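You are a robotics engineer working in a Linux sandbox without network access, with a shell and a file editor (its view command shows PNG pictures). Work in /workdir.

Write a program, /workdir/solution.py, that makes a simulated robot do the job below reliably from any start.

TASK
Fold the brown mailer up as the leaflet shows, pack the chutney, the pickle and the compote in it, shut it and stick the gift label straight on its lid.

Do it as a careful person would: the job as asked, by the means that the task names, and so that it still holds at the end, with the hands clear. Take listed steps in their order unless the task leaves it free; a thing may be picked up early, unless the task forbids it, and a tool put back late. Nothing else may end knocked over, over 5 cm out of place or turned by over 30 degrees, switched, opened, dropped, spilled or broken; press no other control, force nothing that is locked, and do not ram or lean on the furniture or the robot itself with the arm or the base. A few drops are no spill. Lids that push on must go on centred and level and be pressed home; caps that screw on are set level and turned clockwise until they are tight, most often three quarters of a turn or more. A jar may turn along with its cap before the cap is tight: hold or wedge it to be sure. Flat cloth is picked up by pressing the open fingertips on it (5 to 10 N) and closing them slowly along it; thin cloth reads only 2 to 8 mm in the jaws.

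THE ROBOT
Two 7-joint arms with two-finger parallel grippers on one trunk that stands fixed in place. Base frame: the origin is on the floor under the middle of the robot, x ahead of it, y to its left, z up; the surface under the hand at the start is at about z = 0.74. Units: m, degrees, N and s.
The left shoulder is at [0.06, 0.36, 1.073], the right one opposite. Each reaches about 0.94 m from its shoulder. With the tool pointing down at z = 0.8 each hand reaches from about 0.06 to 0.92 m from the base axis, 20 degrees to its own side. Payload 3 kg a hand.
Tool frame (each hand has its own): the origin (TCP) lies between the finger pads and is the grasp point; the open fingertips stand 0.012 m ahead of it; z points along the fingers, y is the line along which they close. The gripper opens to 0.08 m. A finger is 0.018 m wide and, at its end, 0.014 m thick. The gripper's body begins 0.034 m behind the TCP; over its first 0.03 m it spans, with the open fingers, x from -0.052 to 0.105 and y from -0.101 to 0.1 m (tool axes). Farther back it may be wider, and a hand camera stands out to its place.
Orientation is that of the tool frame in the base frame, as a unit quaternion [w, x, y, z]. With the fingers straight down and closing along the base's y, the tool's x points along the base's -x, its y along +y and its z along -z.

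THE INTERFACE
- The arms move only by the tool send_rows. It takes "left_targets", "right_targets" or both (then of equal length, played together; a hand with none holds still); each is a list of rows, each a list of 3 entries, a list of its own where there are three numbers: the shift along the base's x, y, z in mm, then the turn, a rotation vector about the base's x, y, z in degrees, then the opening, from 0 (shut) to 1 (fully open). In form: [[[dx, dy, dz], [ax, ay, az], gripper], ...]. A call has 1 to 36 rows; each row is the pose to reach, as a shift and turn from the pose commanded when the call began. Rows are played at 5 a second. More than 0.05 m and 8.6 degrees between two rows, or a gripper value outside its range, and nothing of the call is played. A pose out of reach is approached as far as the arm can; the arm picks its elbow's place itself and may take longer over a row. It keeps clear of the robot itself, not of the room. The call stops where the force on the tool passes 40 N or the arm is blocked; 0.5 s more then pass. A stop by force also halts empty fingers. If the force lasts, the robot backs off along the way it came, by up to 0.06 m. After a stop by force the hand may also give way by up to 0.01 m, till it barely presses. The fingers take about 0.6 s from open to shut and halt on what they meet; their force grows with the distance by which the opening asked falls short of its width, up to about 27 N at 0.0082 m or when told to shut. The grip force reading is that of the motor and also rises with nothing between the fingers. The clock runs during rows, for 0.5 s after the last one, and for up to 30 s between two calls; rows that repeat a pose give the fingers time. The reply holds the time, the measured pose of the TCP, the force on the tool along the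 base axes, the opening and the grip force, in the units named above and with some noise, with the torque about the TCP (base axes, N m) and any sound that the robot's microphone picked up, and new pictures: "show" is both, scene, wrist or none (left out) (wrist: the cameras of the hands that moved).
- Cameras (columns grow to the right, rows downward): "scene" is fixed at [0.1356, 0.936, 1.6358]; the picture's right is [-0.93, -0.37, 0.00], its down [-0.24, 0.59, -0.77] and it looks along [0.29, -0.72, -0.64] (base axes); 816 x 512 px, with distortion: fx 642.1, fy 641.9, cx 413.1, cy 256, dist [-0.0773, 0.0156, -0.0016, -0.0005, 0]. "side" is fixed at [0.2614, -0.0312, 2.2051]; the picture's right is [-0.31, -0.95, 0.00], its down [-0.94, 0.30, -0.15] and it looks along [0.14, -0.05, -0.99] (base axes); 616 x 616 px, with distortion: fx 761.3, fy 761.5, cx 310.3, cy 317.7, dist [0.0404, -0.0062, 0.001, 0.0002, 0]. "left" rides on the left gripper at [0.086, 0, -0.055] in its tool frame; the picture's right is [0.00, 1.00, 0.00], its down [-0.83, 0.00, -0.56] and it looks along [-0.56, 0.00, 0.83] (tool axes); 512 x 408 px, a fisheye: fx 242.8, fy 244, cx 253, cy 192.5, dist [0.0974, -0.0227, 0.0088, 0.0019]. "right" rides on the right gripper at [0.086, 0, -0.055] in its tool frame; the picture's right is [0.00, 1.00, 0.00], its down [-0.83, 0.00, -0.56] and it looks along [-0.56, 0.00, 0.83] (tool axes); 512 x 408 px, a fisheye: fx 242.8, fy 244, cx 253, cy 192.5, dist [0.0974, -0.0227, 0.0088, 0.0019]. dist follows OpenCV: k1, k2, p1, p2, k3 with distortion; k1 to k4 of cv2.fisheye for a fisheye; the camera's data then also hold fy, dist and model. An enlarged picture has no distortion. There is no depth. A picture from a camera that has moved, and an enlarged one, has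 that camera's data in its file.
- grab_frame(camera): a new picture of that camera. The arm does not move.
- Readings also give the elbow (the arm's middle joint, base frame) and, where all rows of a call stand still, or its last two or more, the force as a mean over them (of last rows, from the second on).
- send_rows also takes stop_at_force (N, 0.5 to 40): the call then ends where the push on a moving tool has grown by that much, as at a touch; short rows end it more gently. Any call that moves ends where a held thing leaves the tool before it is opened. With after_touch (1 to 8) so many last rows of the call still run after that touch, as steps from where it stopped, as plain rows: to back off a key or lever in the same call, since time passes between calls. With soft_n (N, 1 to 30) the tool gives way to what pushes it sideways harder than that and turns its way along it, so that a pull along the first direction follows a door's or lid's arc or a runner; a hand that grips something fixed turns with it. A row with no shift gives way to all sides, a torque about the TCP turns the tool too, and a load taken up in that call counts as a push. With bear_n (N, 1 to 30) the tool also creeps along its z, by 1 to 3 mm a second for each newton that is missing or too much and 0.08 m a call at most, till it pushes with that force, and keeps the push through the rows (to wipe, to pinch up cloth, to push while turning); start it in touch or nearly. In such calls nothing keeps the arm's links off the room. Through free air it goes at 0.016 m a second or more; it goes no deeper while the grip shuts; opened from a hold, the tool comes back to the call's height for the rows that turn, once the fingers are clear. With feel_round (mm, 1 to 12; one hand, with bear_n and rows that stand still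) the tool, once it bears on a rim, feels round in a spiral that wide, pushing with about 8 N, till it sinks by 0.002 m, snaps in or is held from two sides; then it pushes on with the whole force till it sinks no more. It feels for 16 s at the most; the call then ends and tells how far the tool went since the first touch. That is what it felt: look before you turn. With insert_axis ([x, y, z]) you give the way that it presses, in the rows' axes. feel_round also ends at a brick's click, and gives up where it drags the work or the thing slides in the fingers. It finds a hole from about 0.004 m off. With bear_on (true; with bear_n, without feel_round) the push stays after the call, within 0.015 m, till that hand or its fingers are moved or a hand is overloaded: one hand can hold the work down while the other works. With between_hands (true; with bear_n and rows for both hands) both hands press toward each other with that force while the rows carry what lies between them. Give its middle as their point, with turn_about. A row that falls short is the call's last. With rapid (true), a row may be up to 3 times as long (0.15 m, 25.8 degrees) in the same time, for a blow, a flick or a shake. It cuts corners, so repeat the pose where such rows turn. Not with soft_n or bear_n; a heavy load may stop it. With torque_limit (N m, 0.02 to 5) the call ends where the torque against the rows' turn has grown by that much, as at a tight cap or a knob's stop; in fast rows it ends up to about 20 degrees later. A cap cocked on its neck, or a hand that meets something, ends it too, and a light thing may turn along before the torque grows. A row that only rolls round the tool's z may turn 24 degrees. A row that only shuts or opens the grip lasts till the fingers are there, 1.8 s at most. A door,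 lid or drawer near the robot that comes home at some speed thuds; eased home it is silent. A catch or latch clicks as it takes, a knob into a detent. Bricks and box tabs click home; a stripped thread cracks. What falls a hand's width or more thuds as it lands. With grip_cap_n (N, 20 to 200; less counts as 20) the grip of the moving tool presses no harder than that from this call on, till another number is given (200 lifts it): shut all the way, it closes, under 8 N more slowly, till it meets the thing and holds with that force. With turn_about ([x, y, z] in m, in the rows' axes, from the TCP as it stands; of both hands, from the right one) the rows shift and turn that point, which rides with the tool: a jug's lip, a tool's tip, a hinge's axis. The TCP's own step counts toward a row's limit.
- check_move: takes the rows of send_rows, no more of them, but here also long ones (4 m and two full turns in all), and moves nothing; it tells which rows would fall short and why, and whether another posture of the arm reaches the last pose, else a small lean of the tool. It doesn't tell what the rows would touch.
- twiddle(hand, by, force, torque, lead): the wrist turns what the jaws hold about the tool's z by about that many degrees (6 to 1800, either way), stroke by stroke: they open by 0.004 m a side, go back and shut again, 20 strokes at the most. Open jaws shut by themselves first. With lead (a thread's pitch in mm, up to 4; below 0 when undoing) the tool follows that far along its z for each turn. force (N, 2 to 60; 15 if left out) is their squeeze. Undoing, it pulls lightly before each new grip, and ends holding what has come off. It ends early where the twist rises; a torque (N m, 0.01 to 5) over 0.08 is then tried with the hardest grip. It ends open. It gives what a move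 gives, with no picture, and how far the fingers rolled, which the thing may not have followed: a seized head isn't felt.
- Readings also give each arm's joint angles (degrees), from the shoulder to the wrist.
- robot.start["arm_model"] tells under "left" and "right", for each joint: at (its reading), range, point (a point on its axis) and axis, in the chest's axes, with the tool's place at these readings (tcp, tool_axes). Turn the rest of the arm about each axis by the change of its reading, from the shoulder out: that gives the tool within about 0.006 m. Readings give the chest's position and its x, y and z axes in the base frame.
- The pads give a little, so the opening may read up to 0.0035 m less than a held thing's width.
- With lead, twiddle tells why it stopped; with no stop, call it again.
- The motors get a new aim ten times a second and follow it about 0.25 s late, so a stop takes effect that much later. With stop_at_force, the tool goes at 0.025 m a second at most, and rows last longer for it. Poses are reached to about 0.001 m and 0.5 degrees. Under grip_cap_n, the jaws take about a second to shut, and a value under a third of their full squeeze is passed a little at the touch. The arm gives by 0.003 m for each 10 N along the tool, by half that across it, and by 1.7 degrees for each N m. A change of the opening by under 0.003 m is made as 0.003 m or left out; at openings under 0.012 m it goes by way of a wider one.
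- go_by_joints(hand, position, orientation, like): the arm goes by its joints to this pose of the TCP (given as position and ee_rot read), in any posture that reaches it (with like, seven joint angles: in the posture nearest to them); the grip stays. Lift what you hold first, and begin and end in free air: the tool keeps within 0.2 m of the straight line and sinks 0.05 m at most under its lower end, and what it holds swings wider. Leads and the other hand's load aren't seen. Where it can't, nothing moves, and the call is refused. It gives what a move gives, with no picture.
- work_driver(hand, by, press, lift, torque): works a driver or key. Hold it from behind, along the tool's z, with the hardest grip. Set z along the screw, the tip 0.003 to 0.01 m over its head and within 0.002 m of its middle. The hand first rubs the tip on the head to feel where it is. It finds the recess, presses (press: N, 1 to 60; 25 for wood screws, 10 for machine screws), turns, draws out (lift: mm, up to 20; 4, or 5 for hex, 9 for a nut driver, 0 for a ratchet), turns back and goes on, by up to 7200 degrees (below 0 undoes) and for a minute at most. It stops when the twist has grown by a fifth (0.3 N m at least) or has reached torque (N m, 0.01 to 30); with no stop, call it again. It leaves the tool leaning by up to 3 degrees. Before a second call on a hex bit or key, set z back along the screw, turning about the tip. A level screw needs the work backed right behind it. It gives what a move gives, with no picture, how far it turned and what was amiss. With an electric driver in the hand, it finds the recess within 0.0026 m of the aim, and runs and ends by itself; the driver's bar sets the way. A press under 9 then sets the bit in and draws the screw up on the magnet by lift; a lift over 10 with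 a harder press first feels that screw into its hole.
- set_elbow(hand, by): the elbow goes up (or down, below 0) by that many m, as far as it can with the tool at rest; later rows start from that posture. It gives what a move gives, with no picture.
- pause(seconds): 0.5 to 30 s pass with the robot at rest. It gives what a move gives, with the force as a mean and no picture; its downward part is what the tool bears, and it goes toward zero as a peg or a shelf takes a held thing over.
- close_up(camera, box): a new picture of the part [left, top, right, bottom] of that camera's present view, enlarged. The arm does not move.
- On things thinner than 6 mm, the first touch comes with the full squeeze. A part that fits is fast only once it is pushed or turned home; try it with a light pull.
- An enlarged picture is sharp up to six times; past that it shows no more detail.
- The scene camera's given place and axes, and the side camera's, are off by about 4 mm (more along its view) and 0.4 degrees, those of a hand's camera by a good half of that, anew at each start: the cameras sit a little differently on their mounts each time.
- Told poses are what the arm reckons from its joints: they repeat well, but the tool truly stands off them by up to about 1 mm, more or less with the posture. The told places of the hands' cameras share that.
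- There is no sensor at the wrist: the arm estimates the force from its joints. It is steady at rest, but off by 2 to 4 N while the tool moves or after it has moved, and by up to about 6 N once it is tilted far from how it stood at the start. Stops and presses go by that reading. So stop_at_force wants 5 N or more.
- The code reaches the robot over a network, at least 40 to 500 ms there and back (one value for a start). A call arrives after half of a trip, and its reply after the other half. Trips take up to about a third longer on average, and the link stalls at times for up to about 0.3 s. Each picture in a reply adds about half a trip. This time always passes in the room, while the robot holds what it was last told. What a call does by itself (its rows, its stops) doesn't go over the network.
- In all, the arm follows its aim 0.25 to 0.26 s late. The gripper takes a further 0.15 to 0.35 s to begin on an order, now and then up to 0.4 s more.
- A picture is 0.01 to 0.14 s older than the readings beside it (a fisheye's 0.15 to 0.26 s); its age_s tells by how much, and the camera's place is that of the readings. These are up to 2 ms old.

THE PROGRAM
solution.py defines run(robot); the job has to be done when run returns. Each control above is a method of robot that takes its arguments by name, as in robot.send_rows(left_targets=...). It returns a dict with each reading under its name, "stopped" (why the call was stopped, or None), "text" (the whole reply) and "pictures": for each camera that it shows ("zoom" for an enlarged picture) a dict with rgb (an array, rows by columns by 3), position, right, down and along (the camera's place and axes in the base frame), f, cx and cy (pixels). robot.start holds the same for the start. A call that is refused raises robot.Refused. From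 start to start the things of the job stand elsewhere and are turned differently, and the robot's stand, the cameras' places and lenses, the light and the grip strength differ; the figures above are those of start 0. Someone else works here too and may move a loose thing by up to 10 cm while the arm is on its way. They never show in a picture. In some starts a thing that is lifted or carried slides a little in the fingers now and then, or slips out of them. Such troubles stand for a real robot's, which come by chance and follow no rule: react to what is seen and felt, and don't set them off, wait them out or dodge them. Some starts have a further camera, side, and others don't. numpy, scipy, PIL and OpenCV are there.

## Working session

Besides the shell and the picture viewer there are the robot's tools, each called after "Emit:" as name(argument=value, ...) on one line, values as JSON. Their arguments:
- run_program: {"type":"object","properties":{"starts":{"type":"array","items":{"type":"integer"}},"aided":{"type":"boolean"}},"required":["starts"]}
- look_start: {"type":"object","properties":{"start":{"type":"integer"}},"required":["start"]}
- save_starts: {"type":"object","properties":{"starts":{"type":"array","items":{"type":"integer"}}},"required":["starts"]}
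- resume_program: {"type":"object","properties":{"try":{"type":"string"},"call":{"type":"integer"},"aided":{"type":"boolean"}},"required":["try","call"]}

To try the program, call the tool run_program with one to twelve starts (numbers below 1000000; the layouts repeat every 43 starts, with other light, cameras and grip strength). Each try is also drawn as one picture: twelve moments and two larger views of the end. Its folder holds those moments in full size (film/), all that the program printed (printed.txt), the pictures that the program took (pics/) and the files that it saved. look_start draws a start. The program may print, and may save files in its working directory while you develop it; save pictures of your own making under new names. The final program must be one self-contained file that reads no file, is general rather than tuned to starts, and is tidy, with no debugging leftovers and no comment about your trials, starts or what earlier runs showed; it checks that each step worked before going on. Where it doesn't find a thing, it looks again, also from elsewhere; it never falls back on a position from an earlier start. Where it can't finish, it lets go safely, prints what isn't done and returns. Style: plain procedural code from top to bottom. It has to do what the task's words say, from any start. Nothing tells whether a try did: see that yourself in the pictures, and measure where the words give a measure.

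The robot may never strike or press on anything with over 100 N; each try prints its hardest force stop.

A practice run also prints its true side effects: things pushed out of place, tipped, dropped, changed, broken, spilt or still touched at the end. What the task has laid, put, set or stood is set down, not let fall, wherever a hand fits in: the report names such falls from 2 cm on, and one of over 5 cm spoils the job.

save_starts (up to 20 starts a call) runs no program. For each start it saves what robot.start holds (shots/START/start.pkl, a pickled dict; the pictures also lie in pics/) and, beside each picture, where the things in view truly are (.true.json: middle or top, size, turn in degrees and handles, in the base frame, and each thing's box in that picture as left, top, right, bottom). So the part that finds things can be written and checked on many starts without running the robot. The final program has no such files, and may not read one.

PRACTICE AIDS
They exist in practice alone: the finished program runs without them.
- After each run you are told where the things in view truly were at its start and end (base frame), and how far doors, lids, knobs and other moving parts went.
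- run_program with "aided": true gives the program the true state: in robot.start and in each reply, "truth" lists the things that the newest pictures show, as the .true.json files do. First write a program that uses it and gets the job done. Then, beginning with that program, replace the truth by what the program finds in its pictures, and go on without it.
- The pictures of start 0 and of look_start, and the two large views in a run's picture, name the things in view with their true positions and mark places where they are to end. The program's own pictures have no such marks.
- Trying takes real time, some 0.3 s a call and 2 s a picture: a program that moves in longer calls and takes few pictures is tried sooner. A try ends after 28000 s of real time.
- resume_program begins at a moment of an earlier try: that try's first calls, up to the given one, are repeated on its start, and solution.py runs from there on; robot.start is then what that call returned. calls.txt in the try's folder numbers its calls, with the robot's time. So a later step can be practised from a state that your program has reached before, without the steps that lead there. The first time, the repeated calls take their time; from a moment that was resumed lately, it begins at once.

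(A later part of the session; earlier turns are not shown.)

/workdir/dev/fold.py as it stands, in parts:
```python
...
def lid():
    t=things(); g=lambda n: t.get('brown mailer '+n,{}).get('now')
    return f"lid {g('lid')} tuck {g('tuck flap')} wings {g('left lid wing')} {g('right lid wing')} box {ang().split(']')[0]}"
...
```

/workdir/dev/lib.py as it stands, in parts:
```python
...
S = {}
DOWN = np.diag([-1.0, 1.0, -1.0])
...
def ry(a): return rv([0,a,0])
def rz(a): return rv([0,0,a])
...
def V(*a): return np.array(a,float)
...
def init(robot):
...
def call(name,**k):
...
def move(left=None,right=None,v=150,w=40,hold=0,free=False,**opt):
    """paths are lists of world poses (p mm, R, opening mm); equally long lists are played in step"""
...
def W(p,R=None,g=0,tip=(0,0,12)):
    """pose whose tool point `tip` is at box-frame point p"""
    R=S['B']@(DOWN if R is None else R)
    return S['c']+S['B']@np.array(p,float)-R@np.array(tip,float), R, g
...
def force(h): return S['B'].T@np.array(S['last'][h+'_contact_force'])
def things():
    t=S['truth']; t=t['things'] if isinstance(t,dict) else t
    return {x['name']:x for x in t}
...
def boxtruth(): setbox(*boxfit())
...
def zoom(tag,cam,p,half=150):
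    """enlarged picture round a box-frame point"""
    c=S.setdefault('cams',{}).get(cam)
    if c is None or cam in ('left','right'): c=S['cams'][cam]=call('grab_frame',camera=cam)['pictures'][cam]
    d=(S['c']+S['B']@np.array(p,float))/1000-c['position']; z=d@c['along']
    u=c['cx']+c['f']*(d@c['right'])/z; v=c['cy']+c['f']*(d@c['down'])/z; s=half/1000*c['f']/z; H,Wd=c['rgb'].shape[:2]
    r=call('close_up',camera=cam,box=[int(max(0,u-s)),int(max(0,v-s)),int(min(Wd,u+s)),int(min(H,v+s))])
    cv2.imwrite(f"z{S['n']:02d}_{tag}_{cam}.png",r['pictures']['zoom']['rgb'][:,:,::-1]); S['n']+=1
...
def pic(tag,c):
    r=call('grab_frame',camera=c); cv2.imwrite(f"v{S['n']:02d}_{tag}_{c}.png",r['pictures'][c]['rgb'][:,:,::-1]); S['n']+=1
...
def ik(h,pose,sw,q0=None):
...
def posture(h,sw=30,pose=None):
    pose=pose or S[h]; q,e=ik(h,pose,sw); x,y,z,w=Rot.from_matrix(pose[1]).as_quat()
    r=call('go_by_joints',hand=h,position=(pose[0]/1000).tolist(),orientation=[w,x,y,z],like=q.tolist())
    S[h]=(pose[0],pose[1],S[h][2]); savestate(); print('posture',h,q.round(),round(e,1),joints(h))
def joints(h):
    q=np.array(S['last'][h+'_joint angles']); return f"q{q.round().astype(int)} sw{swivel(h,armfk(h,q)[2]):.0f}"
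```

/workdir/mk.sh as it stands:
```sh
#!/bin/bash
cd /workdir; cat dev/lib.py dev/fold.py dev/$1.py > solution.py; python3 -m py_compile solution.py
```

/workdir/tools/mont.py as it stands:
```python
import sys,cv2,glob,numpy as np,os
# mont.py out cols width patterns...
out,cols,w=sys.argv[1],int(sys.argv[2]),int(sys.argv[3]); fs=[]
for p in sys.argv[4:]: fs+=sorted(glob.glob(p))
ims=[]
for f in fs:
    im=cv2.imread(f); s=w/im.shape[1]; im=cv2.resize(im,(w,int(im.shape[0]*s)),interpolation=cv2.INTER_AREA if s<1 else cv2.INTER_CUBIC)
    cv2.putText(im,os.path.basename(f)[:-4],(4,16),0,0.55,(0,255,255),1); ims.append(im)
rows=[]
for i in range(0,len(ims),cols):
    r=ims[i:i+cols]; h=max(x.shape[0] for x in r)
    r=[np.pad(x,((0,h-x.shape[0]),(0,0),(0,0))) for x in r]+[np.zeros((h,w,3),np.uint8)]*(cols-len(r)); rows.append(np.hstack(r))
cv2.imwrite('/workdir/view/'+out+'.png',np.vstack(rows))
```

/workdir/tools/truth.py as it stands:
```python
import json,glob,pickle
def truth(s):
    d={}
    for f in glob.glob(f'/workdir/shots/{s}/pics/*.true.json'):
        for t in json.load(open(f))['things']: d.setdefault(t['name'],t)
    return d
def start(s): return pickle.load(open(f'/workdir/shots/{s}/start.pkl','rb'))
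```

View /workdir/view/m.png

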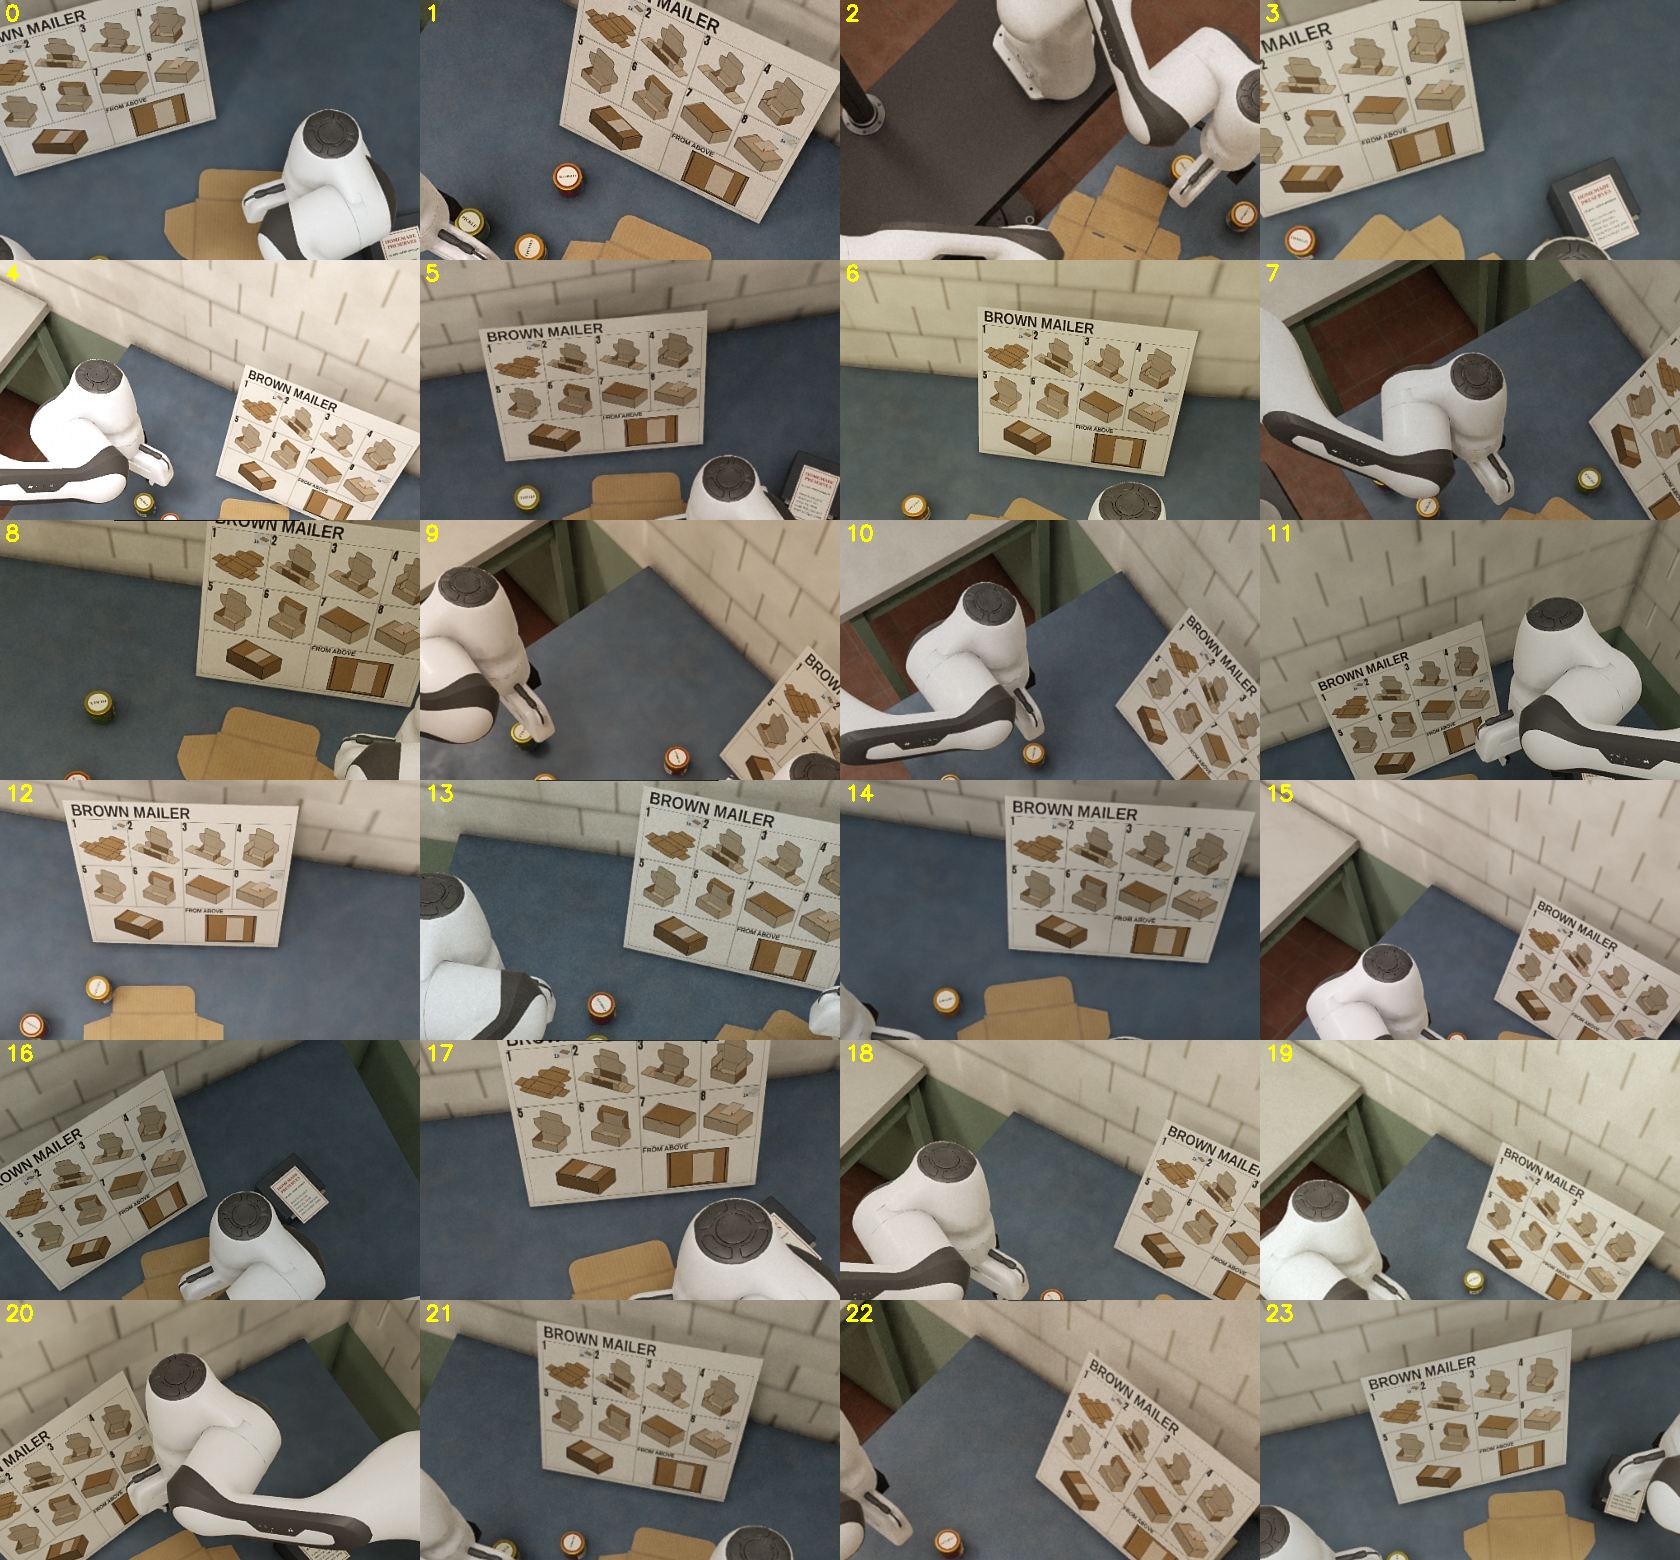

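```bash
cd /workdir
cat >> dev/fold.py <<'EOF'
def zoomw(tag,cam,p,half):
    zoom(tag,cam,S['B'].T@(np.array(p,float)-S['c']),half)
def labelframe():
    l=things()['gift label']; return np.array(l['centre'])*1000, rz(l['yaw']+90)
def lab():
    l=things().get('gift label'); return l and {k:v for k,v in l.items() if k not in('name','box')}
EOF
cat > dev/e28.py <<'EOF'
def run(robot):
    init(robot); move(left=(V(400,420,1100),DOWN,80)); posture('right',30,(V(400,-200,1050),DOWN,80)); call('grab_frame',camera='side'); boxtruth(); c,L=labelframe(); print(lab())
    zoomw('a','side',c,100); zoomw('a','scene',c,100)
    R=L@ry(-25)@rz(180)@DOWN
    q,e=ik('right',(c+L@V(-130,0,40),L@ry(-55)@rz(90)@DOWN,80),10); print(q,e)
    q,e=ik('right',(c+L@V(-130,0,40),L@ry(-55)@rz(-90)@DOWN,80),10); print(q,e)
    move(right=(c+L@V(-150,0,60),L@DOWN,80)); pic('b','right'); zoomw('b','right',c,100)
    move(right=(c+L@V(-150,0,-20),L@DOWN,80)); pic('b','right'); zoomw('b','right',c+L@V(-40,0,-10),70)
EOF
./mk.sh e28
```

```text
(no output)
```

Emit:
resume_program(try="065_start12", call=237, aided=true)

```text
start 12: the program ran to its end; ended at 468 s after 15 calls; force stops 0; side effects: none; picture: runs/066_start12/film.png
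truly, at the start (base frame, m): brown mailer middle [0.461, -0.05, 0.741], turned -81.0 degrees; chutney middle [0.749, 0.117, 0.762], turned -11.0 degrees; brown mailer inside top [0.465, -0.05, 0.743], turned -81.0 degrees; pickle middle [0.563, 0.342, 0.762], turned -173.0 degrees; compote middle [0.644, 0.242, 0.762], turned -111.0 degrees; gift label middle [0.583, -0.459, 0.815], turned -76.0 degrees; brown mailer left inner wall middle [0.426, 0.165, 0.742], turned to 0.0 degrees (shut 90.0, open 0.0); brown mailer left back ear middle [0.538, 0.099, 0.742], turned to 0.0 degrees (shut 90.0, open 0.0); brown mailer left wall top middle [0.432, 0.128, 0.742], turned to 0.0 degrees (shut 90.0, open 0.0); brown mailer left outer wall middle [0.438, 0.091, 0.742], turned to 0.0 degrees (shut 90.0, open 0.0); brown mailer right wall top middle [0.491, -0.229, 0.742], turned to 0.0 degrees (shut 90.0, open 0.0); brown mailer right outer wall middle [0.485, -0.191, 0.742], turned to 0.0 degrees (shut 90.0, open 0.0); brown mailer right inner wall middle [0.497, -0.265, 0.742], turned to 0.0 degrees (shut 90.0, open 0.0); brown mailer left lid wing middle [0.64, 0.104, 0.742], turned to 0.0 degrees (shut 90.0, open 0.0); brown mailer right front ear middle [0.385, -0.2, 0.741], turned to 0.0 degrees (shut 90.0, open 0.0); brown mailer right back ear middle [0.582, -0.167, 0.742], turned to 0.0 degrees (shut 90.0, open 0.0)
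truly, at the end (base frame, m): brown mailer middle [0.467, -0.05, 0.741], turned -77.0 degrees; chutney middle [0.491, -0.043, 0.765], turned -9.0 degrees; brown mailer inside top [0.471, -0.049, 0.743], turned -77.0 degrees; pickle middle [0.568, 0.348, 0.762], turned -178.0 degrees; compote middle [0.442, -0.088, 0.765], turned -112.0 degrees; gift label middle [0.583, -0.459, 0.815], turned -76.0 degrees; label feeder middle [0.608, -0.453, 0.777], turned -76.0 degrees; brown mailer right outer wall middle [0.491, -0.156, 0.776], turned to 89.6 degrees (shut 90.0, open 0.0); brown mailer right wall top middle [0.49, -0.153, 0.811], turned to 88.8 degrees (shut 90.0, open 0.0); brown mailer right inner wall middle [0.489, -0.149, 0.777], turned to 90.6 degrees (shut 90.0, open 0.0); brown mailer right lid wing middle [0.487, -0.139, 0.783], turned to 103.2 degrees (shut 90.0, open 0.0); brown mailer right back ear middle [0.525, -0.145, 0.774], turned to 89.6 degrees (shut 90.0, open 0.0); brown mailer front wall middle [0.401, -0.065, 0.776], turned to 89.3 degrees (shut 90.0, open 0.0); brown mailer tuck flap middle [0.404, -0.064, 0.775], turned to 88.7 degrees (shut 90.0, open 0.0); brown mailer lid middle [0.467, -0.05, 0.808], turned to 91.0 degrees (shut 90.0, open 0.0)
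truly, parts that move: brown mailer left inner wall turns from 90 (shut) to 0 (open) degrees: 0 at the start, 0 to 92 on the way, 92 at the end; brown mailer left back ear turns from 90 (shut) to 0 (open) degrees: 0 at the start, 0 to 0 on the way, 0 at the end; brown mailer left wall top turns from 90 (shut) to 0 (open) degrees: 0 at the start, 0 to 87.5 on the way, 87.4 at the end; brown mailer left outer wall turns from 90 (shut) to 0 (open) degrees: 0 at the start, 0 to 0 on the way, 0 at the end; brown mailer right wall top turns from 90 (shut) to 0 (open) degrees: 0 at the start, 0 to 88.9 on the way, 88.8 at the end; brown mailer right outer wall turns from 90 (shut) to 0 (open) degrees: 0 at the start, 0 to 89.6 on the way, 89.6 at the end; brown mailer right inner wall turns from 90 (shut) to 0 (open) degrees: 0 at the start, 0 to 90.6 on the way, 90.6 at the end; brown mailer left lid wing turns from 90 (shut) to 0 (open) degrees: 0 at the start, 0 to 94 on the way, 93.8 at the end
resume match 2.0
posture right [ 70. -39. -42. 150. -28.  65.  48.] 0.0 q[ 73 -40 -44 149 -30  65  50] sw32
{'centre': [0.583, -0.459, 0.815], 'size': [0.076, 0.114, 0.0], 'yaw': -76.0, 'tilt': 0, 'foot_top_z': [0.814, 0.816]}
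[-110.3   56.    62.2  167.   -13.6  -30.  -160. ] 12.291931106180764
[-91.8  11.1  63.7 156.1 128.7  34.8 -80.1] 3.0065552824743187e-13
```

```bash
cd /workdir; python3 tools/mont.py m 3 560 "runs/066_start12/z*" "runs/066_start12/v*"
```

```text
(no output)
```

View /workdir/view/m.png

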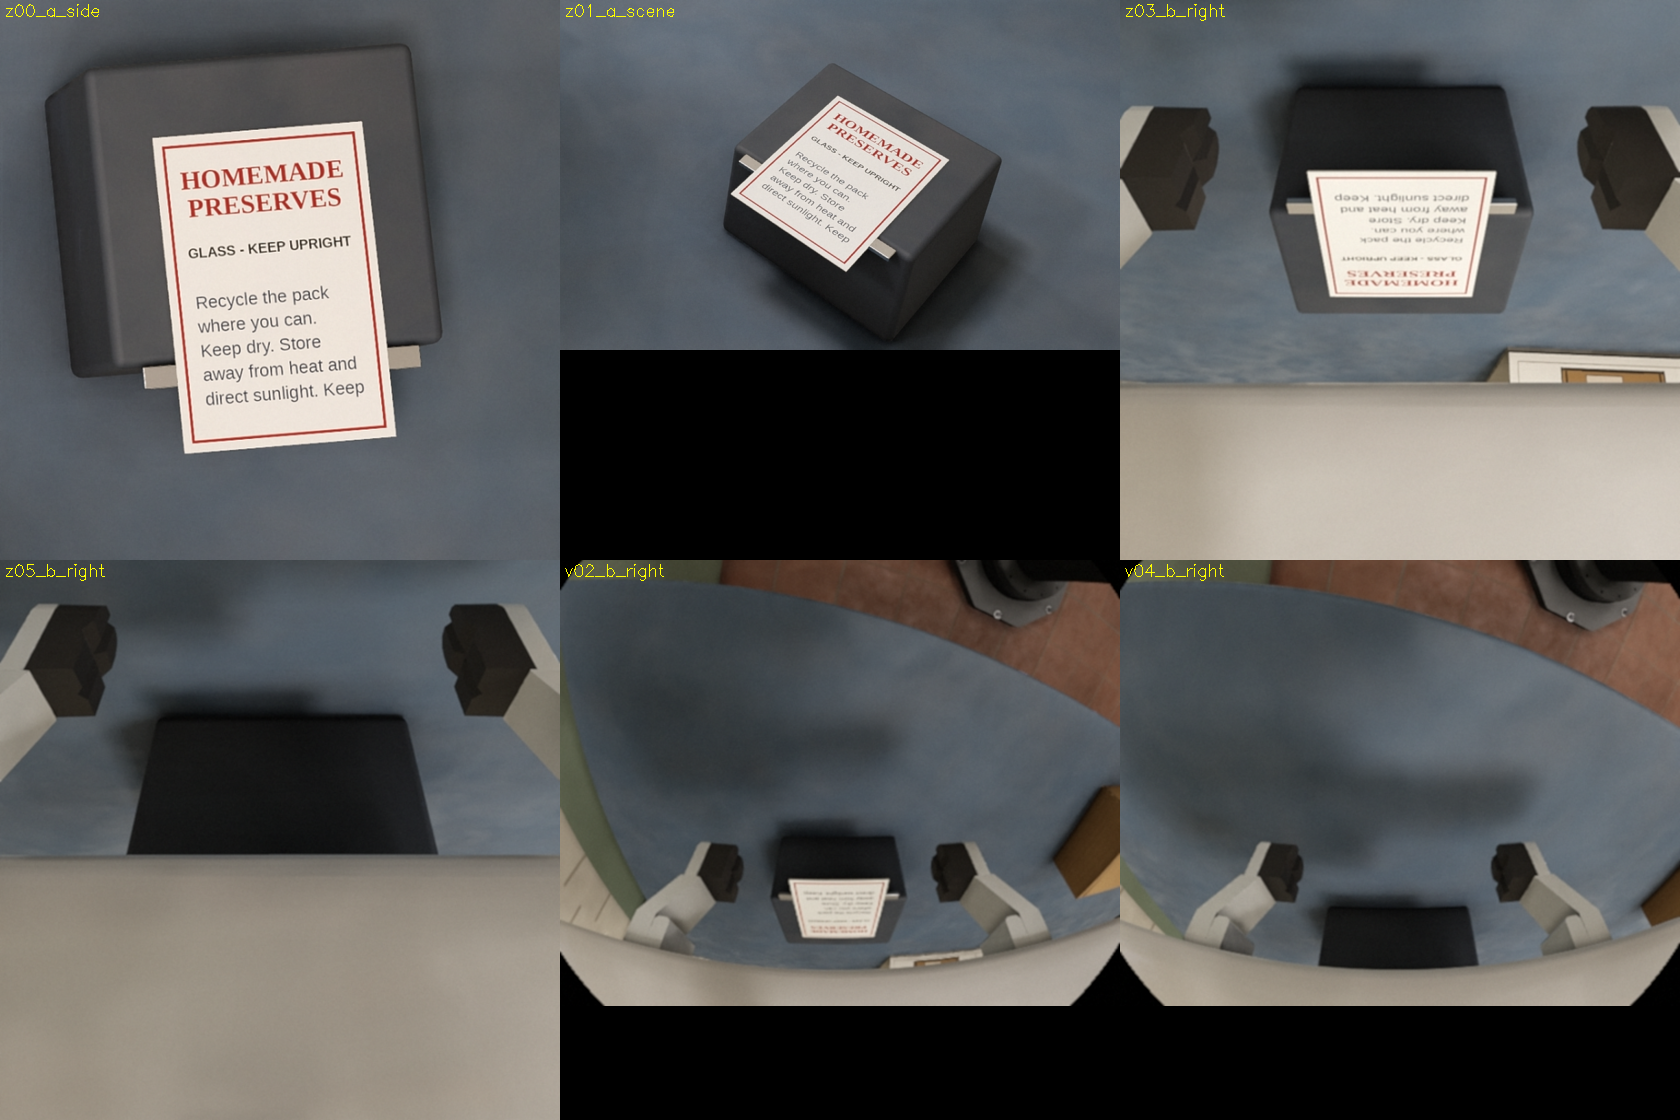

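```bash
cd /workdir; cat > dev/e29.py <<'EOF'
def run(robot):
    init(robot); move(left=(V(400,420,1100),DOWN,80)); posture('right',30,(V(400,-200,1050),DOWN,80)); call('grab_frame',camera='side'); boxtruth(); c,L=labelframe(); print(lab())
    def at(x,z,g,p=32):
        R=L@ry(p-90)@rz(-90)@DOWN; return c+L@V(x,0,z)-R@V(0,0,12),R,g
    posture('right',10,at(-100,90,80)); move(right=[at(-85,10,30),at(-70,0,30),at(-43,0,30)],v=100); print(force('right'),joints('right'),lab())
    zoomw('a','scene',c,120)
    move(right=at(-43,0,0),hold=5); print(S['last']['right_opening'],force('right'),lab()); zoomw('b','scene',c,120)
    for x,z in ((-42,15),(-38,35),(-30,60),(-30,100),(-30,140)):
        move(right=at(x,z,0),v=60); print(x,z,force('right'),lab())
        if z in(35,100,140): zoomw('c','scene',c+V(0,0,z/2),140)
    pic('d','right')
EOF
./mk.sh e29
```

```text
(no output)
```

Emit:
resume_program(try="065_start12", call=237, aided=true)

```text
start 12: the program ran to its end; ended at 478 s after 18 calls; force stops 0; side effects: jam label is still touched; picture: runs/067_start12/film.png
truly, at the start (base frame, m): brown mailer middle [0.461, -0.05, 0.741], turned -81.0 degrees; chutney middle [0.749, 0.117, 0.762], turned -11.0 degrees; brown mailer inside top [0.465, -0.05, 0.743], turned -81.0 degrees; pickle middle [0.563, 0.342, 0.762], turned -173.0 degrees; compote middle [0.644, 0.242, 0.762], turned -111.0 degrees; gift label middle [0.583, -0.459, 0.815], turned -76.0 degrees; brown mailer left inner wall middle [0.426, 0.165, 0.742], turned to 0.0 degrees (shut 90.0, open 0.0); brown mailer left back ear middle [0.538, 0.099, 0.742], turned to 0.0 degrees (shut 90.0, open 0.0); brown mailer left wall top middle [0.432, 0.128, 0.742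], turned to 0.0 degrees (shut 90.0, open 0.0); brown mailer left outer wall middle [0.438, 0.091, 0.742], turned to 0.0 degrees (shut 90.0, open 0.0); brown mailer right wall top middle [0.491, -0.229, 0.742], turned to 0.0 degrees (shut 90.0, open 0.0); brown mailer right outer wall middle [0.485, -0.191, 0.742], turned to 0.0 degrees (shut 90.0, open 0.0); brown mailer right inner wall middle [0.497, -0.265, 0.742], turned to 0.0 degrees (shut 90.0, open 0.0); brown mailer left lid wing middle [0.64, 0.104, 0.742], turned to 0.0 degrees (shut 90.0, open 0.0); brown mailer right front ear middle [0.385, -0.2, 0.741], turned to 0.0 degrees (shut 90.0, open 0.0); brown mailer right back ear middle [0.582, -0.167, 0.742], turned to 0.0 degrees (shut 90.0, open 0.0)
truly, at the end (base frame, m): brown mailer middle [0.467, -0.05, 0.741], turned -77.0 degrees; pickle middle [0.568, 0.348, 0.762], turned -178.0 degrees; gift label middle [0.583, -0.459, 0.925], turned -76.0 degrees; label feeder middle [0.608, -0.453, 0.777], turned -76.0 degrees; brown mailer right wall top middle [0.49, -0.153, 0.811], turned to 88.8 degrees (shut 90.0, open 0.0); brown mailer right outer wall middle [0.491, -0.156, 0.776], turned to 89.6 degrees (shut 90.0, open 0.0); brown mailer right inner wall middle [0.489, -0.149, 0.777], turned to 90.6 degrees (shut 90.0, open 0.0)
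truly, parts that move: brown mailer left inner wall turns from 90 (shut) to 0 (open) degrees: 0 at the start, 0 to 92 on the way, 92 at the end; brown mailer left back ear turns from 90 (shut) to 0 (open) degrees: 0 at the start, 0 to 0 on the way, 0 at the end; brown mailer left wall top turns from 90 (shut) to 0 (open) degrees: 0 at the start, 0 to 87.4 on the way, 87.4 at the end; brown mailer left outer wall turns from 90 (shut) to 0 (open) degrees: 0 at the start, 0 to 89.6 on the way, 89.6 at the end; brown mailer right wall top turns from 90 (shut) to 0 (open) degrees: 0 at the start, 0 to 88.8 on the way, 88.8 at the end; brown mailer right outer wall turns from 90 (shut) to 0 (open) degrees: 0 at the start, 0 to 89.6 on the way, 89.6 at the end; brown mailer right inner wall turns from 90 (shut) to 0 (open) degrees: 0 at the start, 0 to 90.6 on the way, 90.6 at the end; brown mailer left lid wing turns from 90 (shut) to 0 (open) degrees: 0 at the start, 0 to 93.8 on the way, 93.8 at the end
resume match 2.0
posture right [ 70. -39. -42. 150. -28.  65.  48.] 0.0 q[ 73 -40 -44 149 -29  65  50] sw32
{'centre': [0.583, -0.459, 0.815], 'size': [0.076, 0.114, 0.0], 'yaw': -76.0, 'tilt': 0, 'foot_top_z': [0.814, 0.816]}
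posture right [ 43. -11. -68. 157. 126.  32. -72.] 0.0 q[ 44 -11 -69 156 126  32 -72] sw10
[1.8 0.6 1.4] q[ 40  31 -54 149 141  60 -58] sw-25 {'centre': [0.583, -0.459, 0.815], 'size': [0.076, 0.114, 0.0], 'yaw': -76.0, 'tilt': 0, 'foot_top_z': [0.814, 0.816]}
0.0033 [-1.2  2.2 17.3] {'centre': [0.583, -0.459, 0.821], 'size': [0.076, 0.114, 0.0], 'yaw': -76.0, 'tilt': 0, 'foot_top_z': [0.815, 0.827]}
-42 15 [1.  0.8 1.7] {'centre': [0.582, -0.46, 0.827], 'size': [0.076, 0.114, 0.0], 'yaw': -76.0, 'tilt': 4, 'foot_top_z': [0.815, 0.838]}
-38 35 [1.2 0.6 2. ] {'centre': [0.585, -0.459, 0.836], 'size': [0.076, 0.114, 0.0], 'yaw': -76.0, 'tilt': 22, 'foot_top_z': [0.815, 0.858]}
-30 60 [ 0.5 -0.7  1. ] {'centre': [0.586, -0.459, 0.849], 'size': [0.076, 0.114, 0.0], 'yaw': -76.0, 'tilt': 39, 'foot_top_z': [0.815, 0.884]}
-30 100 [ 0.7 -0.4  1.4] {'centre': [0.584, -0.459, 0.885], 'size': [0.076, 0.114, 0.0], 'yaw': -76.0, 'tilt': 44, 'foot_top_z': [0.848, 0.923]}
-30 140 [0.8 1.1 0.4] {'centre': [0.584, -0.459, 0.926], 'size': [0.076, 0.114, 0.0], 'yaw': -76.0, 'tilt': 44, 'foot_top_z': [0.889, 0.963]}
```

```bash
cd /workdir; python3 tools/mont.py m 3 560 "runs/067_start12/z*" "runs/067_start12/v*"
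```

```text
(no output)
```

View /workdir/view/m.png

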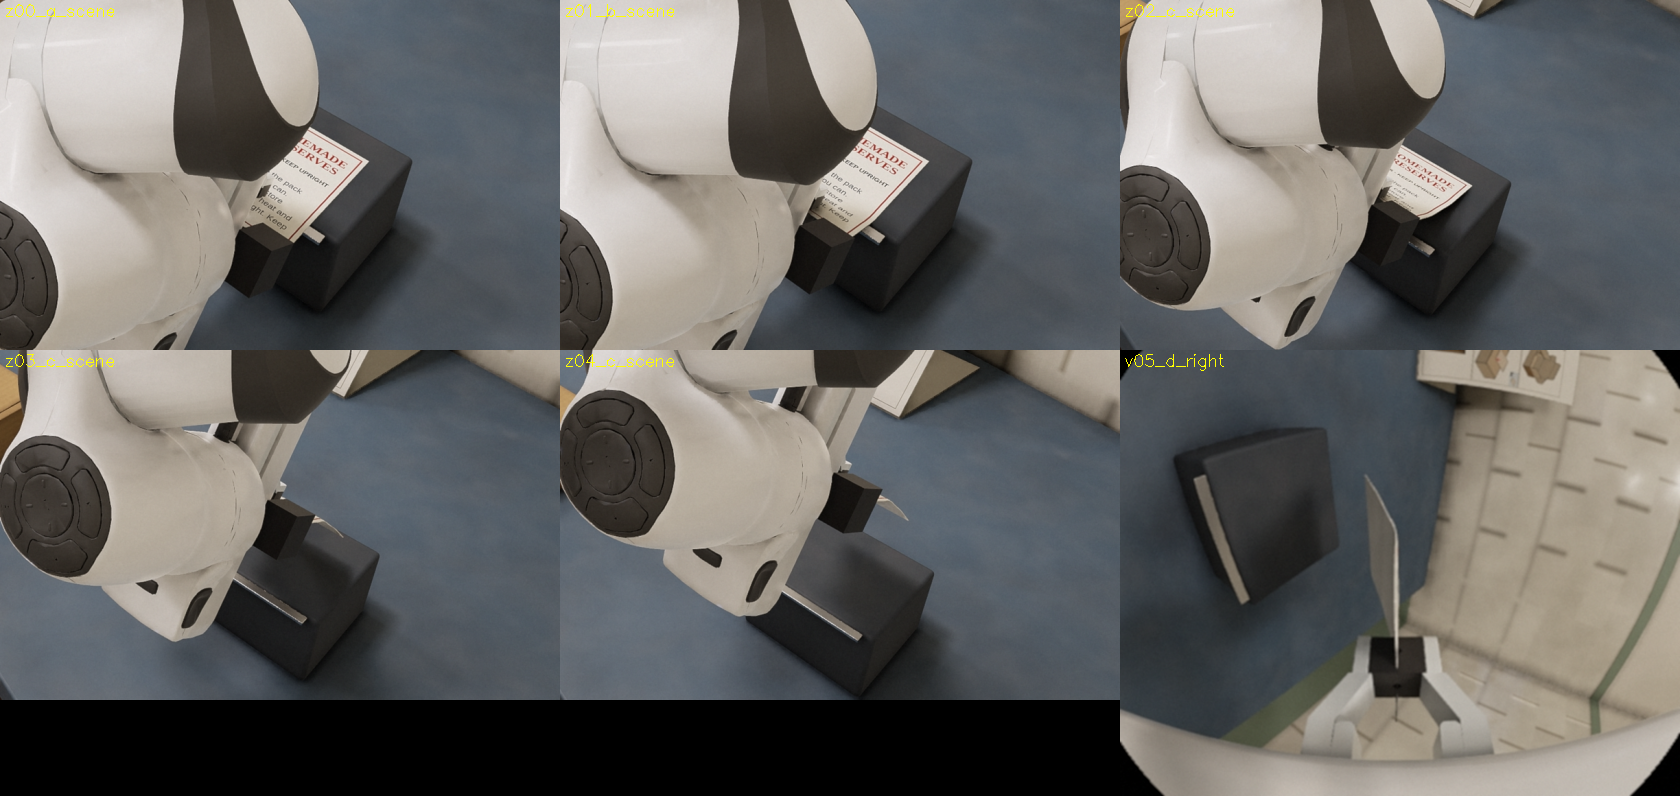

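```bash
cd /workdir; tail -2 runs/067_start12/calls.txt; cat >> dev/fold.py <<'EOF'
def labelbox():
    l=things().get('gift label')
    return l and f"{S['B'].T@(np.array(l['centre'])*1000-S['c'])} yaw {l['yaw']+90-S['yaw']:.1f} tilt {l['tilt']} z {np.array(l['foot_top_z'])*1000-740}"
def laypose(x,y,h,g,p=32):
    return W((x,y,69.5+h),ry(p-90)@rz(-90)@DOWN,g,(0,-g/2,12))
EOF
cat > dev/e30.py <<'EOF'
def run(robot):
    init(robot); call('grab_frame',camera='side'); boxtruth(); y=0
    move(right=[laypose(-16,y,140,0),laypose(-16,y,85,0)]); print(joints('right')); call('grab_frame',camera='right'); print(labelbox())
    for x,h in ((-15.6,70),(-16.5,64),(-27,50),(-33.5,35),(-38,22),(-40,15)):
        move(right=laypose(x,y,h,0),v=50); print(x,h,force('right'),labelbox())
    pic('a','right'); zoom('a','side',(0,0,70),130)
    move(right=laypose(-40,y,15,14),hold=4); print('open',force('right'),labelbox()); pic('b','right')
    for x in (-46,-54,-62,-75,-100):
        move(right=laypose(x,y,15,14),v=30); print(x,force('right'),labelbox())
    pic('c','right'); move(right=laypose(-110,y,100,14)); posture('right',30,(V(400,-400,1050),DOWN,14)); zoom('c','side',(0,0,70),130); print(labelbox(),lid())
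EOF
./mk.sh e30
```

```text
254 477.7 s close_up
255 477.9 s grab_frame
```

Emit:
resume_program(try="067_start12", call=255, aided=true)

```text
start 12: the program ran to its end; ended at 504 s after 23 calls; force stops 0; side effects: none; picture: runs/068_start12/film.png
truly, at the start (base frame, m): brown mailer middle [0.461, -0.05, 0.741], turned -81.0 degrees; chutney middle [0.749, 0.117, 0.762], turned -11.0 degrees; brown mailer inside top [0.465, -0.05, 0.743], turned -81.0 degrees; pickle middle [0.563, 0.342, 0.762], turned -173.0 degrees; compote middle [0.644, 0.242, 0.762], turned -111.0 degrees; gift label middle [0.583, -0.459, 0.815], turned -76.0 degrees; brown mailer left inner wall middle [0.426, 0.165, 0.742], turned to 0.0 degrees (shut 90.0, open 0.0); brown mailer left back ear middle [0.538, 0.099, 0.742], turned to 0.0 degrees (shut 90.0, open 0.0); brown mailer left wall top middle [0.432, 0.128, 0.742], turned to 0.0 degrees (shut 90.0, open 0.0); brown mailer left outer wall middle [0.438, 0.091, 0.742], turned to 0.0 degrees (shut 90.0, open 0.0); brown mailer right wall top middle [0.491, -0.229, 0.742], turned to 0.0 degrees (shut 90.0, open 0.0); brown mailer right outer wall middle [0.485, -0.191, 0.742], turned to 0.0 degrees (shut 90.0, open 0.0); brown mailer right inner wall middle [0.497, -0.265, 0.742], turned to 0.0 degrees (shut 90.0, open 0.0); brown mailer left lid wing middle [0.64, 0.104, 0.742], turned to 0.0 degrees (shut 90.0, open 0.0); brown mailer right front ear middle [0.385, -0.2, 0.741], turned to 0.0 degrees (shut 90.0, open 0.0); brown mailer right back ear middle [0.582, -0.167, 0.742], turned to 0.0 degrees (shut 90.0, open 0.0)
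truly, at the end (base frame, m): brown mailer middle [0.466, -0.05, 0.741], turned -77.0 degrees; pickle middle [0.568, 0.348, 0.762], turned -178.0 degrees; gift label middle [0.467, -0.049, 0.81], turned -77.0 degrees; label feeder middle [0.608, -0.453, 0.777], turned -76.0 degrees; brown mailer right wall top middle [0.49, -0.153, 0.811], turned to 88.8 degrees (shut 90.0, open 0.0); brown mailer right front ear middle [0.454, -0.161, 0.775], turned to 89.6 degrees (shut 90.0, open 0.0); brown mailer right outer wall middle [0.491, -0.156, 0.776], turned to 89.6 degrees (shut 90.0, open 0.0); brown mailer right inner wall middle [0.489, -0.149, 0.777], turned to 90.6 degrees (shut 90.0, open 0.0); brown mailer right lid wing middle [0.487, -0.139, 0.783], turned to 103.2 degrees (shut 90.0, open 0.0); brown mailer lid middle [0.467, -0.05, 0.808], turned to 91.0 degrees (shut 90.0, open 0.0); brown mailer front wall middle [0.401, -0.065, 0.776], turned to 89.3 degrees (shut 90.0, open 0.0); brown mailer tuck flap middle [0.404, -0.064, 0.775], turned to 88.7 degrees (shut 90.0, open 0.0)
truly, parts that move: brown mailer left inner wall turns from 90 (shut) to 0 (open) degrees: 0 at the start, 0 to 92 on the way, 92 at the end; brown mailer left back ear turns from 90 (shut) to 0 (open) degrees: 0 at the start, 0 to 0 on the way, 0 at the end; brown mailer left wall top turns from 90 (shut) to 0 (open) degrees: 0 at the start, 0 to 87.4 on the way, 87.4 at the end; brown mailer left outer wall turns from 90 (shut) to 0 (open) degrees: 0 at the start, 0 to 89.6 on the way, 89.6 at the end; brown mailer right wall top turns from 90 (shut) to 0 (open) degrees: 0 at the start, 0 to 88.8 on the way, 88.8 at the end; brown mailer right outer wall turns from 90 (shut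) to 0 (open) degrees: 0 at the start, 0 to 89.6 on the way, 89.6 at the end; brown mailer right inner wall turns from 90 (shut) to 0 (open) degrees: 0 at the start, 0 to 90.6 on the way, 90.6 at the end; brown mailer left lid wing turns from 90 (shut) to 0 (open) degrees: 0 at the start, 0 to 93.8 on the way, 93.8 at the end
resume match 0.8313293552551522
q[-43 -70 108 141 154  13  20] sw-66
[ 12.9   2.3 126. ] yaw 0.2 tilt 45 z [ 88. 163.]
-15.6 70 [ 1.4 -0.1  1.9] [ 13.6   1.2 111. ] yaw 0.2 tilt 45 z [ 73. 149.]
-16.5 64 [ 1.7 -0.2  1.8] [ 15.6   0.7 107. ] yaw 0.2 tilt 40 z [ 72. 142.]
-27 50 [0.6 0.2 1.9] [  9.3   0.1 100. ] yaw 0.2 tilt 31 z [ 72. 128.]
-33.5 35 [0.2 0.1 1.5] [ 5.6  2.  93. ] yaw 0.2 tilt 21 z [ 72. 113.]
-38 22 [0.8 0.7 1.7] [ 2.5  1.6 86. ] yaw 0.2 tilt 13 z [ 71. 100.]
  SHORT ["right hand out of reach, approached as far as the arm can: row 1 (row 1: the arm would meet the robot's body; short by 0.005 m and 0.0 degrees)"]
-40 15 [1.  1.  1.6] [ 2.5  1.6 85. ] yaw 0.2 tilt 10 z [71. 99.]
open [0.8 0.7 1.1] [ 2.5  1.6 82. ] yaw 0.2 tilt 11 z [72. 93.]
  SHORT ["right hand out of reach, approached as far as the arm can: row 1 (row 1: the arm would meet the robot's body; short by 0.004 m and 0.0 degrees)"]
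-46 [0.8 0.8 1.1] [ 1.3  0.9 82. ] yaw 0.2 tilt 10 z [72. 92.]
  SHORT ["right hand out of reach, approached as far as the arm can: row 1 (row 1: the arm would meet the robot's body; short by 0.005 m and 0.0 degrees)"]
-54 [0.9 0.9 1.1] [ 1.3  0.9 82. ] yaw 0.2 tilt 10 z [72. 92.]
  SHORT ["right hand out of reach, approached as far as the arm can: row 1 (row 1: the arm would meet the robot's body; short by 0.005 m and 0.0 degrees)"]
-62 [0.8 0.9 1. ] [ 1.3  0.9 82. ] yaw 0.2 tilt 10 z [72. 92.]
  SHORT ["right hand out of reach, approached as far as the arm can: row 1 (row 1: the arm would meet the robot's body; short by 0.005 m and 0.0 degrees)"]
-75 [0.9 0.8 1. ] [ 1.3  0.9 82. ] yaw 0.2 tilt 10 z [72. 92.]
  SHORT ["right hand out of reach, approached as far as the arm can: row 1 (row 1: the arm would meet the robot's body; short by 0.006 m and 0.0 degrees)"]
-100 [0.9 0.8 1. ] [ 1.3  0.9 82. ] yaw 0.2 tilt 10 z [72. 92.]
  SHORT ["right hand out of reach, approached as far as the arm can: row 1 (row 1: the arm would meet the robot's body; short by 0.027 m and 0.0 degrees)"]
posture right [ 32. -44. -36. 155. -27.  66.  16.] 0.0 q[ 30 -43 -34 155 -25  65  14] sw28
[ 0.3  1.1 70. ] yaw 0.2 tilt 2 z [68. 72.] lid 91.0 tuck 88.7 wings None 103.2 box [-1.0 0.2 0.0 t0
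```

```bash
cd /workdir; python3 tools/mont.py m 3 560 "runs/068_start12/z*" "runs/068_start12/v*"
```

```text
(no output)
```

View /workdir/view/m.png

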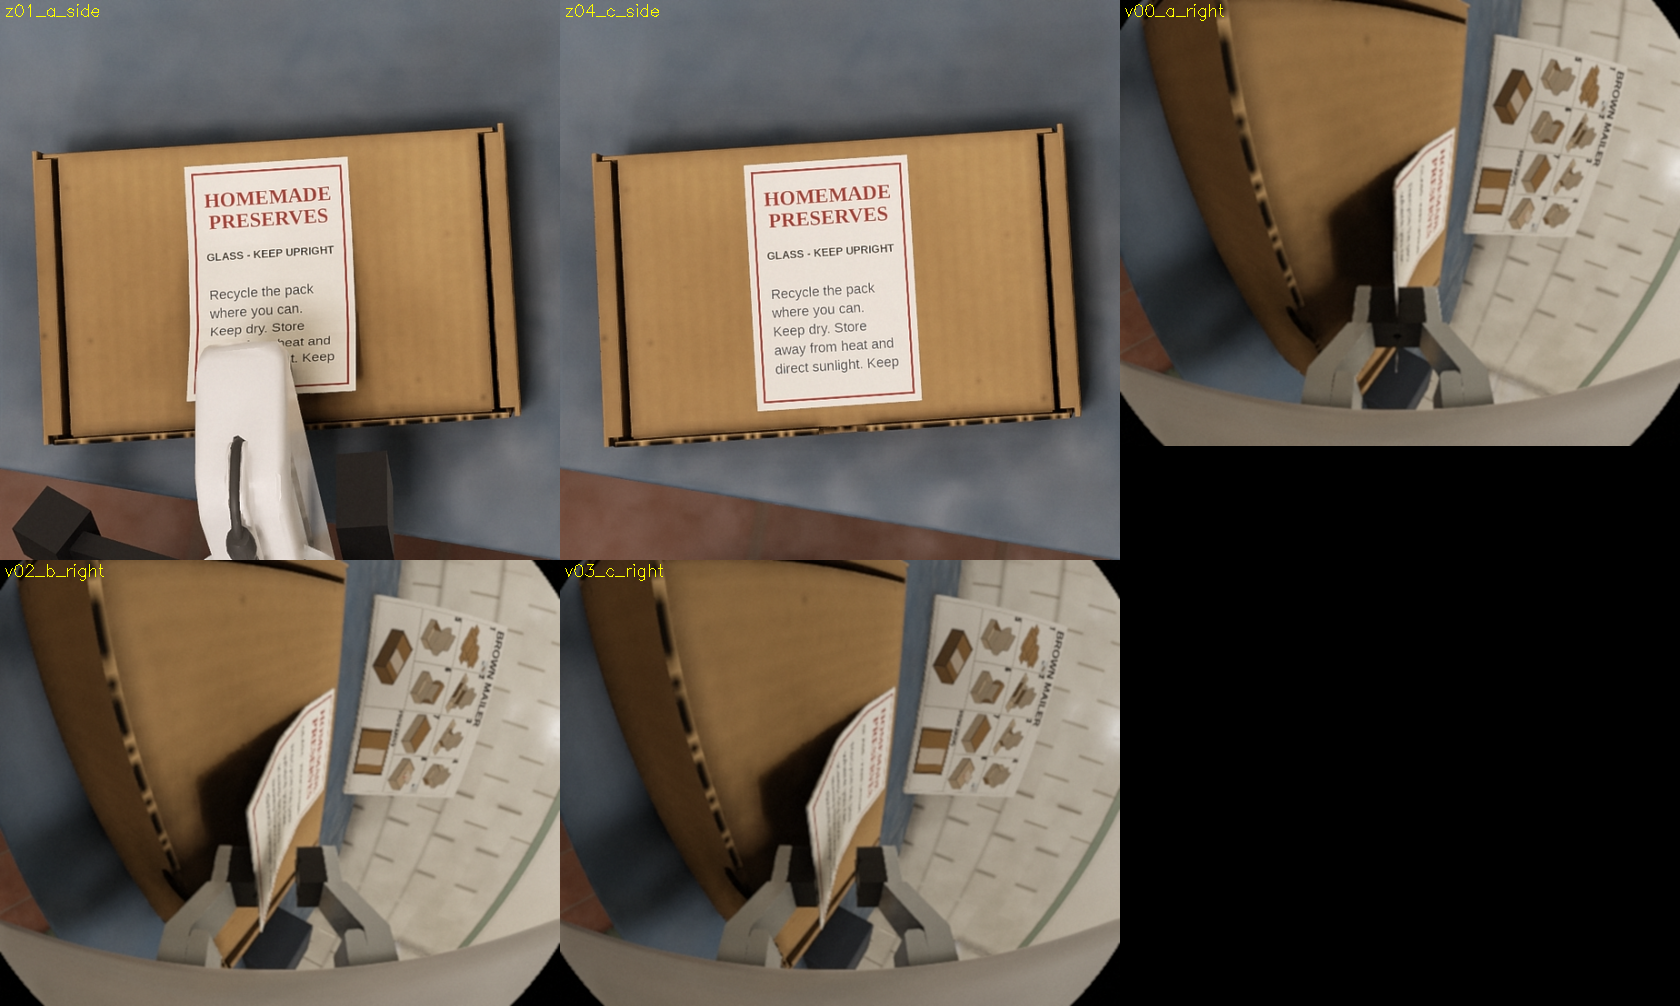

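```bash
cd /workdir
ls -l --time-style=full-iso runs/06[0-8]*/printed.txt runs/029*/printed.txt runs/028*/printed.txt| awk '{print $7,$9}'; cat tools/off.py; python3 - <<'EOF'
import sys; sys.path.insert(0,'tools')
from truth import *
st=start(12); print({k:(v if k not in('pictures','text','arm_model') else '...') for k,v in st.items()}); print(st['arm_model']['left']); print(st['arm_model']['right']['range']); print({k:(v if k!='rgb' else v.shape) for k,v in st['pictures']['left'].items()})
EOF
```

```text
12:52:09.772924247 runs/028_start12/printed.txt
13:01:41.755696922 runs/029_start12/printed.txt
15:02:23.988623634 runs/060_start12/printed.txt
15:12:10.731983064 runs/061_start12/printed.txt
15:18:07.819996116 runs/062_start12/printed.txt
15:22:04.908004781 runs/063_start12/printed.txt
15:31:09.412024682 runs/064_start12/printed.txt
15:37:00.172037502 runs/065_start12/printed.txt
15:39:40.800043373 runs/066_start12/printed.txt
15:41:14.028723113 runs/067_start12/printed.txt
15:43:26.760051632 runs/068_start12/printed.txt
import pickle,sys
exec(open('/workdir/dev/lib.py').read()); exec(open('/workdir/dev/fold.py').read())
st=pickle.load(open('/workdir/shots/12/start.pkl','rb'))
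S['model']=st['arm_model']; S['chest']=(np.array(st['chest position'])*1000,np.array(st['chest axes']).T)
{'stopped': None, 'text': '...', 'time_s': 0.0, 'left_position': [0.5121, 0.2024, 0.9858], 'left_ee_rot': [-0.001, 0.001, 1.0, 0.001], 'left_contact_force': [0.0, 0.0, 0.0], 'left_torque': [0.0, 0.0, 0.0], 'left_opening': 0.0801, 'left_grasp_force': 0.0, 'left_joint angles': [10.3, -5.1, 8.9, 138.1, 1.0, 47.1, 18.4], 'left_elbow': [0.1099, 0.3382, 1.3952], 'right_position': [0.47, -0.2175, 1.0243], 'right_ee_rot': [0.0, 0.0, 1.0, 0.0], 'right_contact_force': [0.0, 0.0, 0.0], 'right_torque': [0.0, 0.0, 0.0], 'right_opening': 0.0801, 'right_grasp_force': 0.2, 'right_joint angles': [11.2, -16.3, 7.8, 143.6, 2.7, 52.6, 17.0], 'right_elbow': [0.0478, -0.351, 1.399], 'chest position': [0.0001, -0.0001, 1.0731], 'chest axes': [[1.0, -0.0002, 0.0], [0.0002, 1.0, 0.0], [0.0, 0.0, 1.0]], 'pictures': '...', 'arm_model': '...'}
{'at': [10.34, -5.08, 8.85, 138.1, 1.05, 47.07, 18.37], 'range': [[-164.0, 164.0], [-99.0, 99.0], [-164.0, 164.0], [6.0, 174.0], [-164.0, 164.0], [-33.0, 179.0], [-209.0, 119.0]], 'point': [[0.06, 0.36, 0.0], [0.06, 0.36, 0.0], [0.0325, 0.365, 0.3148], [0.1101, 0.338, 0.322], [0.4291, 0.23, 0.12], [0.4291, 0.23, 0.12], [0.5124, 0.2023, 0.0128]], 'axis': [[0.0, 0.0, -1.0], [0.1795, 0.9838, 0.0], [0.0872, -0.0159, -0.9961], [0.3282, 0.9445, 0.0136], [-0.6931, 0.2309, 0.6829], [0.3164, 0.9486, 0.0003], [0.0022, -0.001, 1.0]], 'slides': [False, False, False, False, False, False, False], 'tcp': [0.5122, 0.2024, -0.0872], 'tool_axes': [[-1.0, 0.0013, 0.0022], [0.0014, 1.0, 0.001], [-0.0022, 0.001, -1.0]]}
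[[-164.0, 164.0], [-99.0, 99.0], [-164.0, 164.0], [6.0, 174.0], [-164.0, 164.0], [-33.0, 179.0], [-209.0, 119.0]]
{'position': array([0.4271, 0.2029, 1.0399]), 'right': array([0.0022, 1.    , 0.0019]), 'down': array([ 0.8283, -0.0029,  0.5602]), 'along': array([ 5.602e-01,  4.000e-04, -8.284e-01]), 'f': 242.8, 'cx': 253.0, 'cy': 192.5, 'fy': 244.0, 'dist': array([ 0.0974, -0.0227,  0.0088,  0.0019]), 'model': 'fisheye', 'age_s': 0.21, 'rgb': (408, 512, 3)}
```

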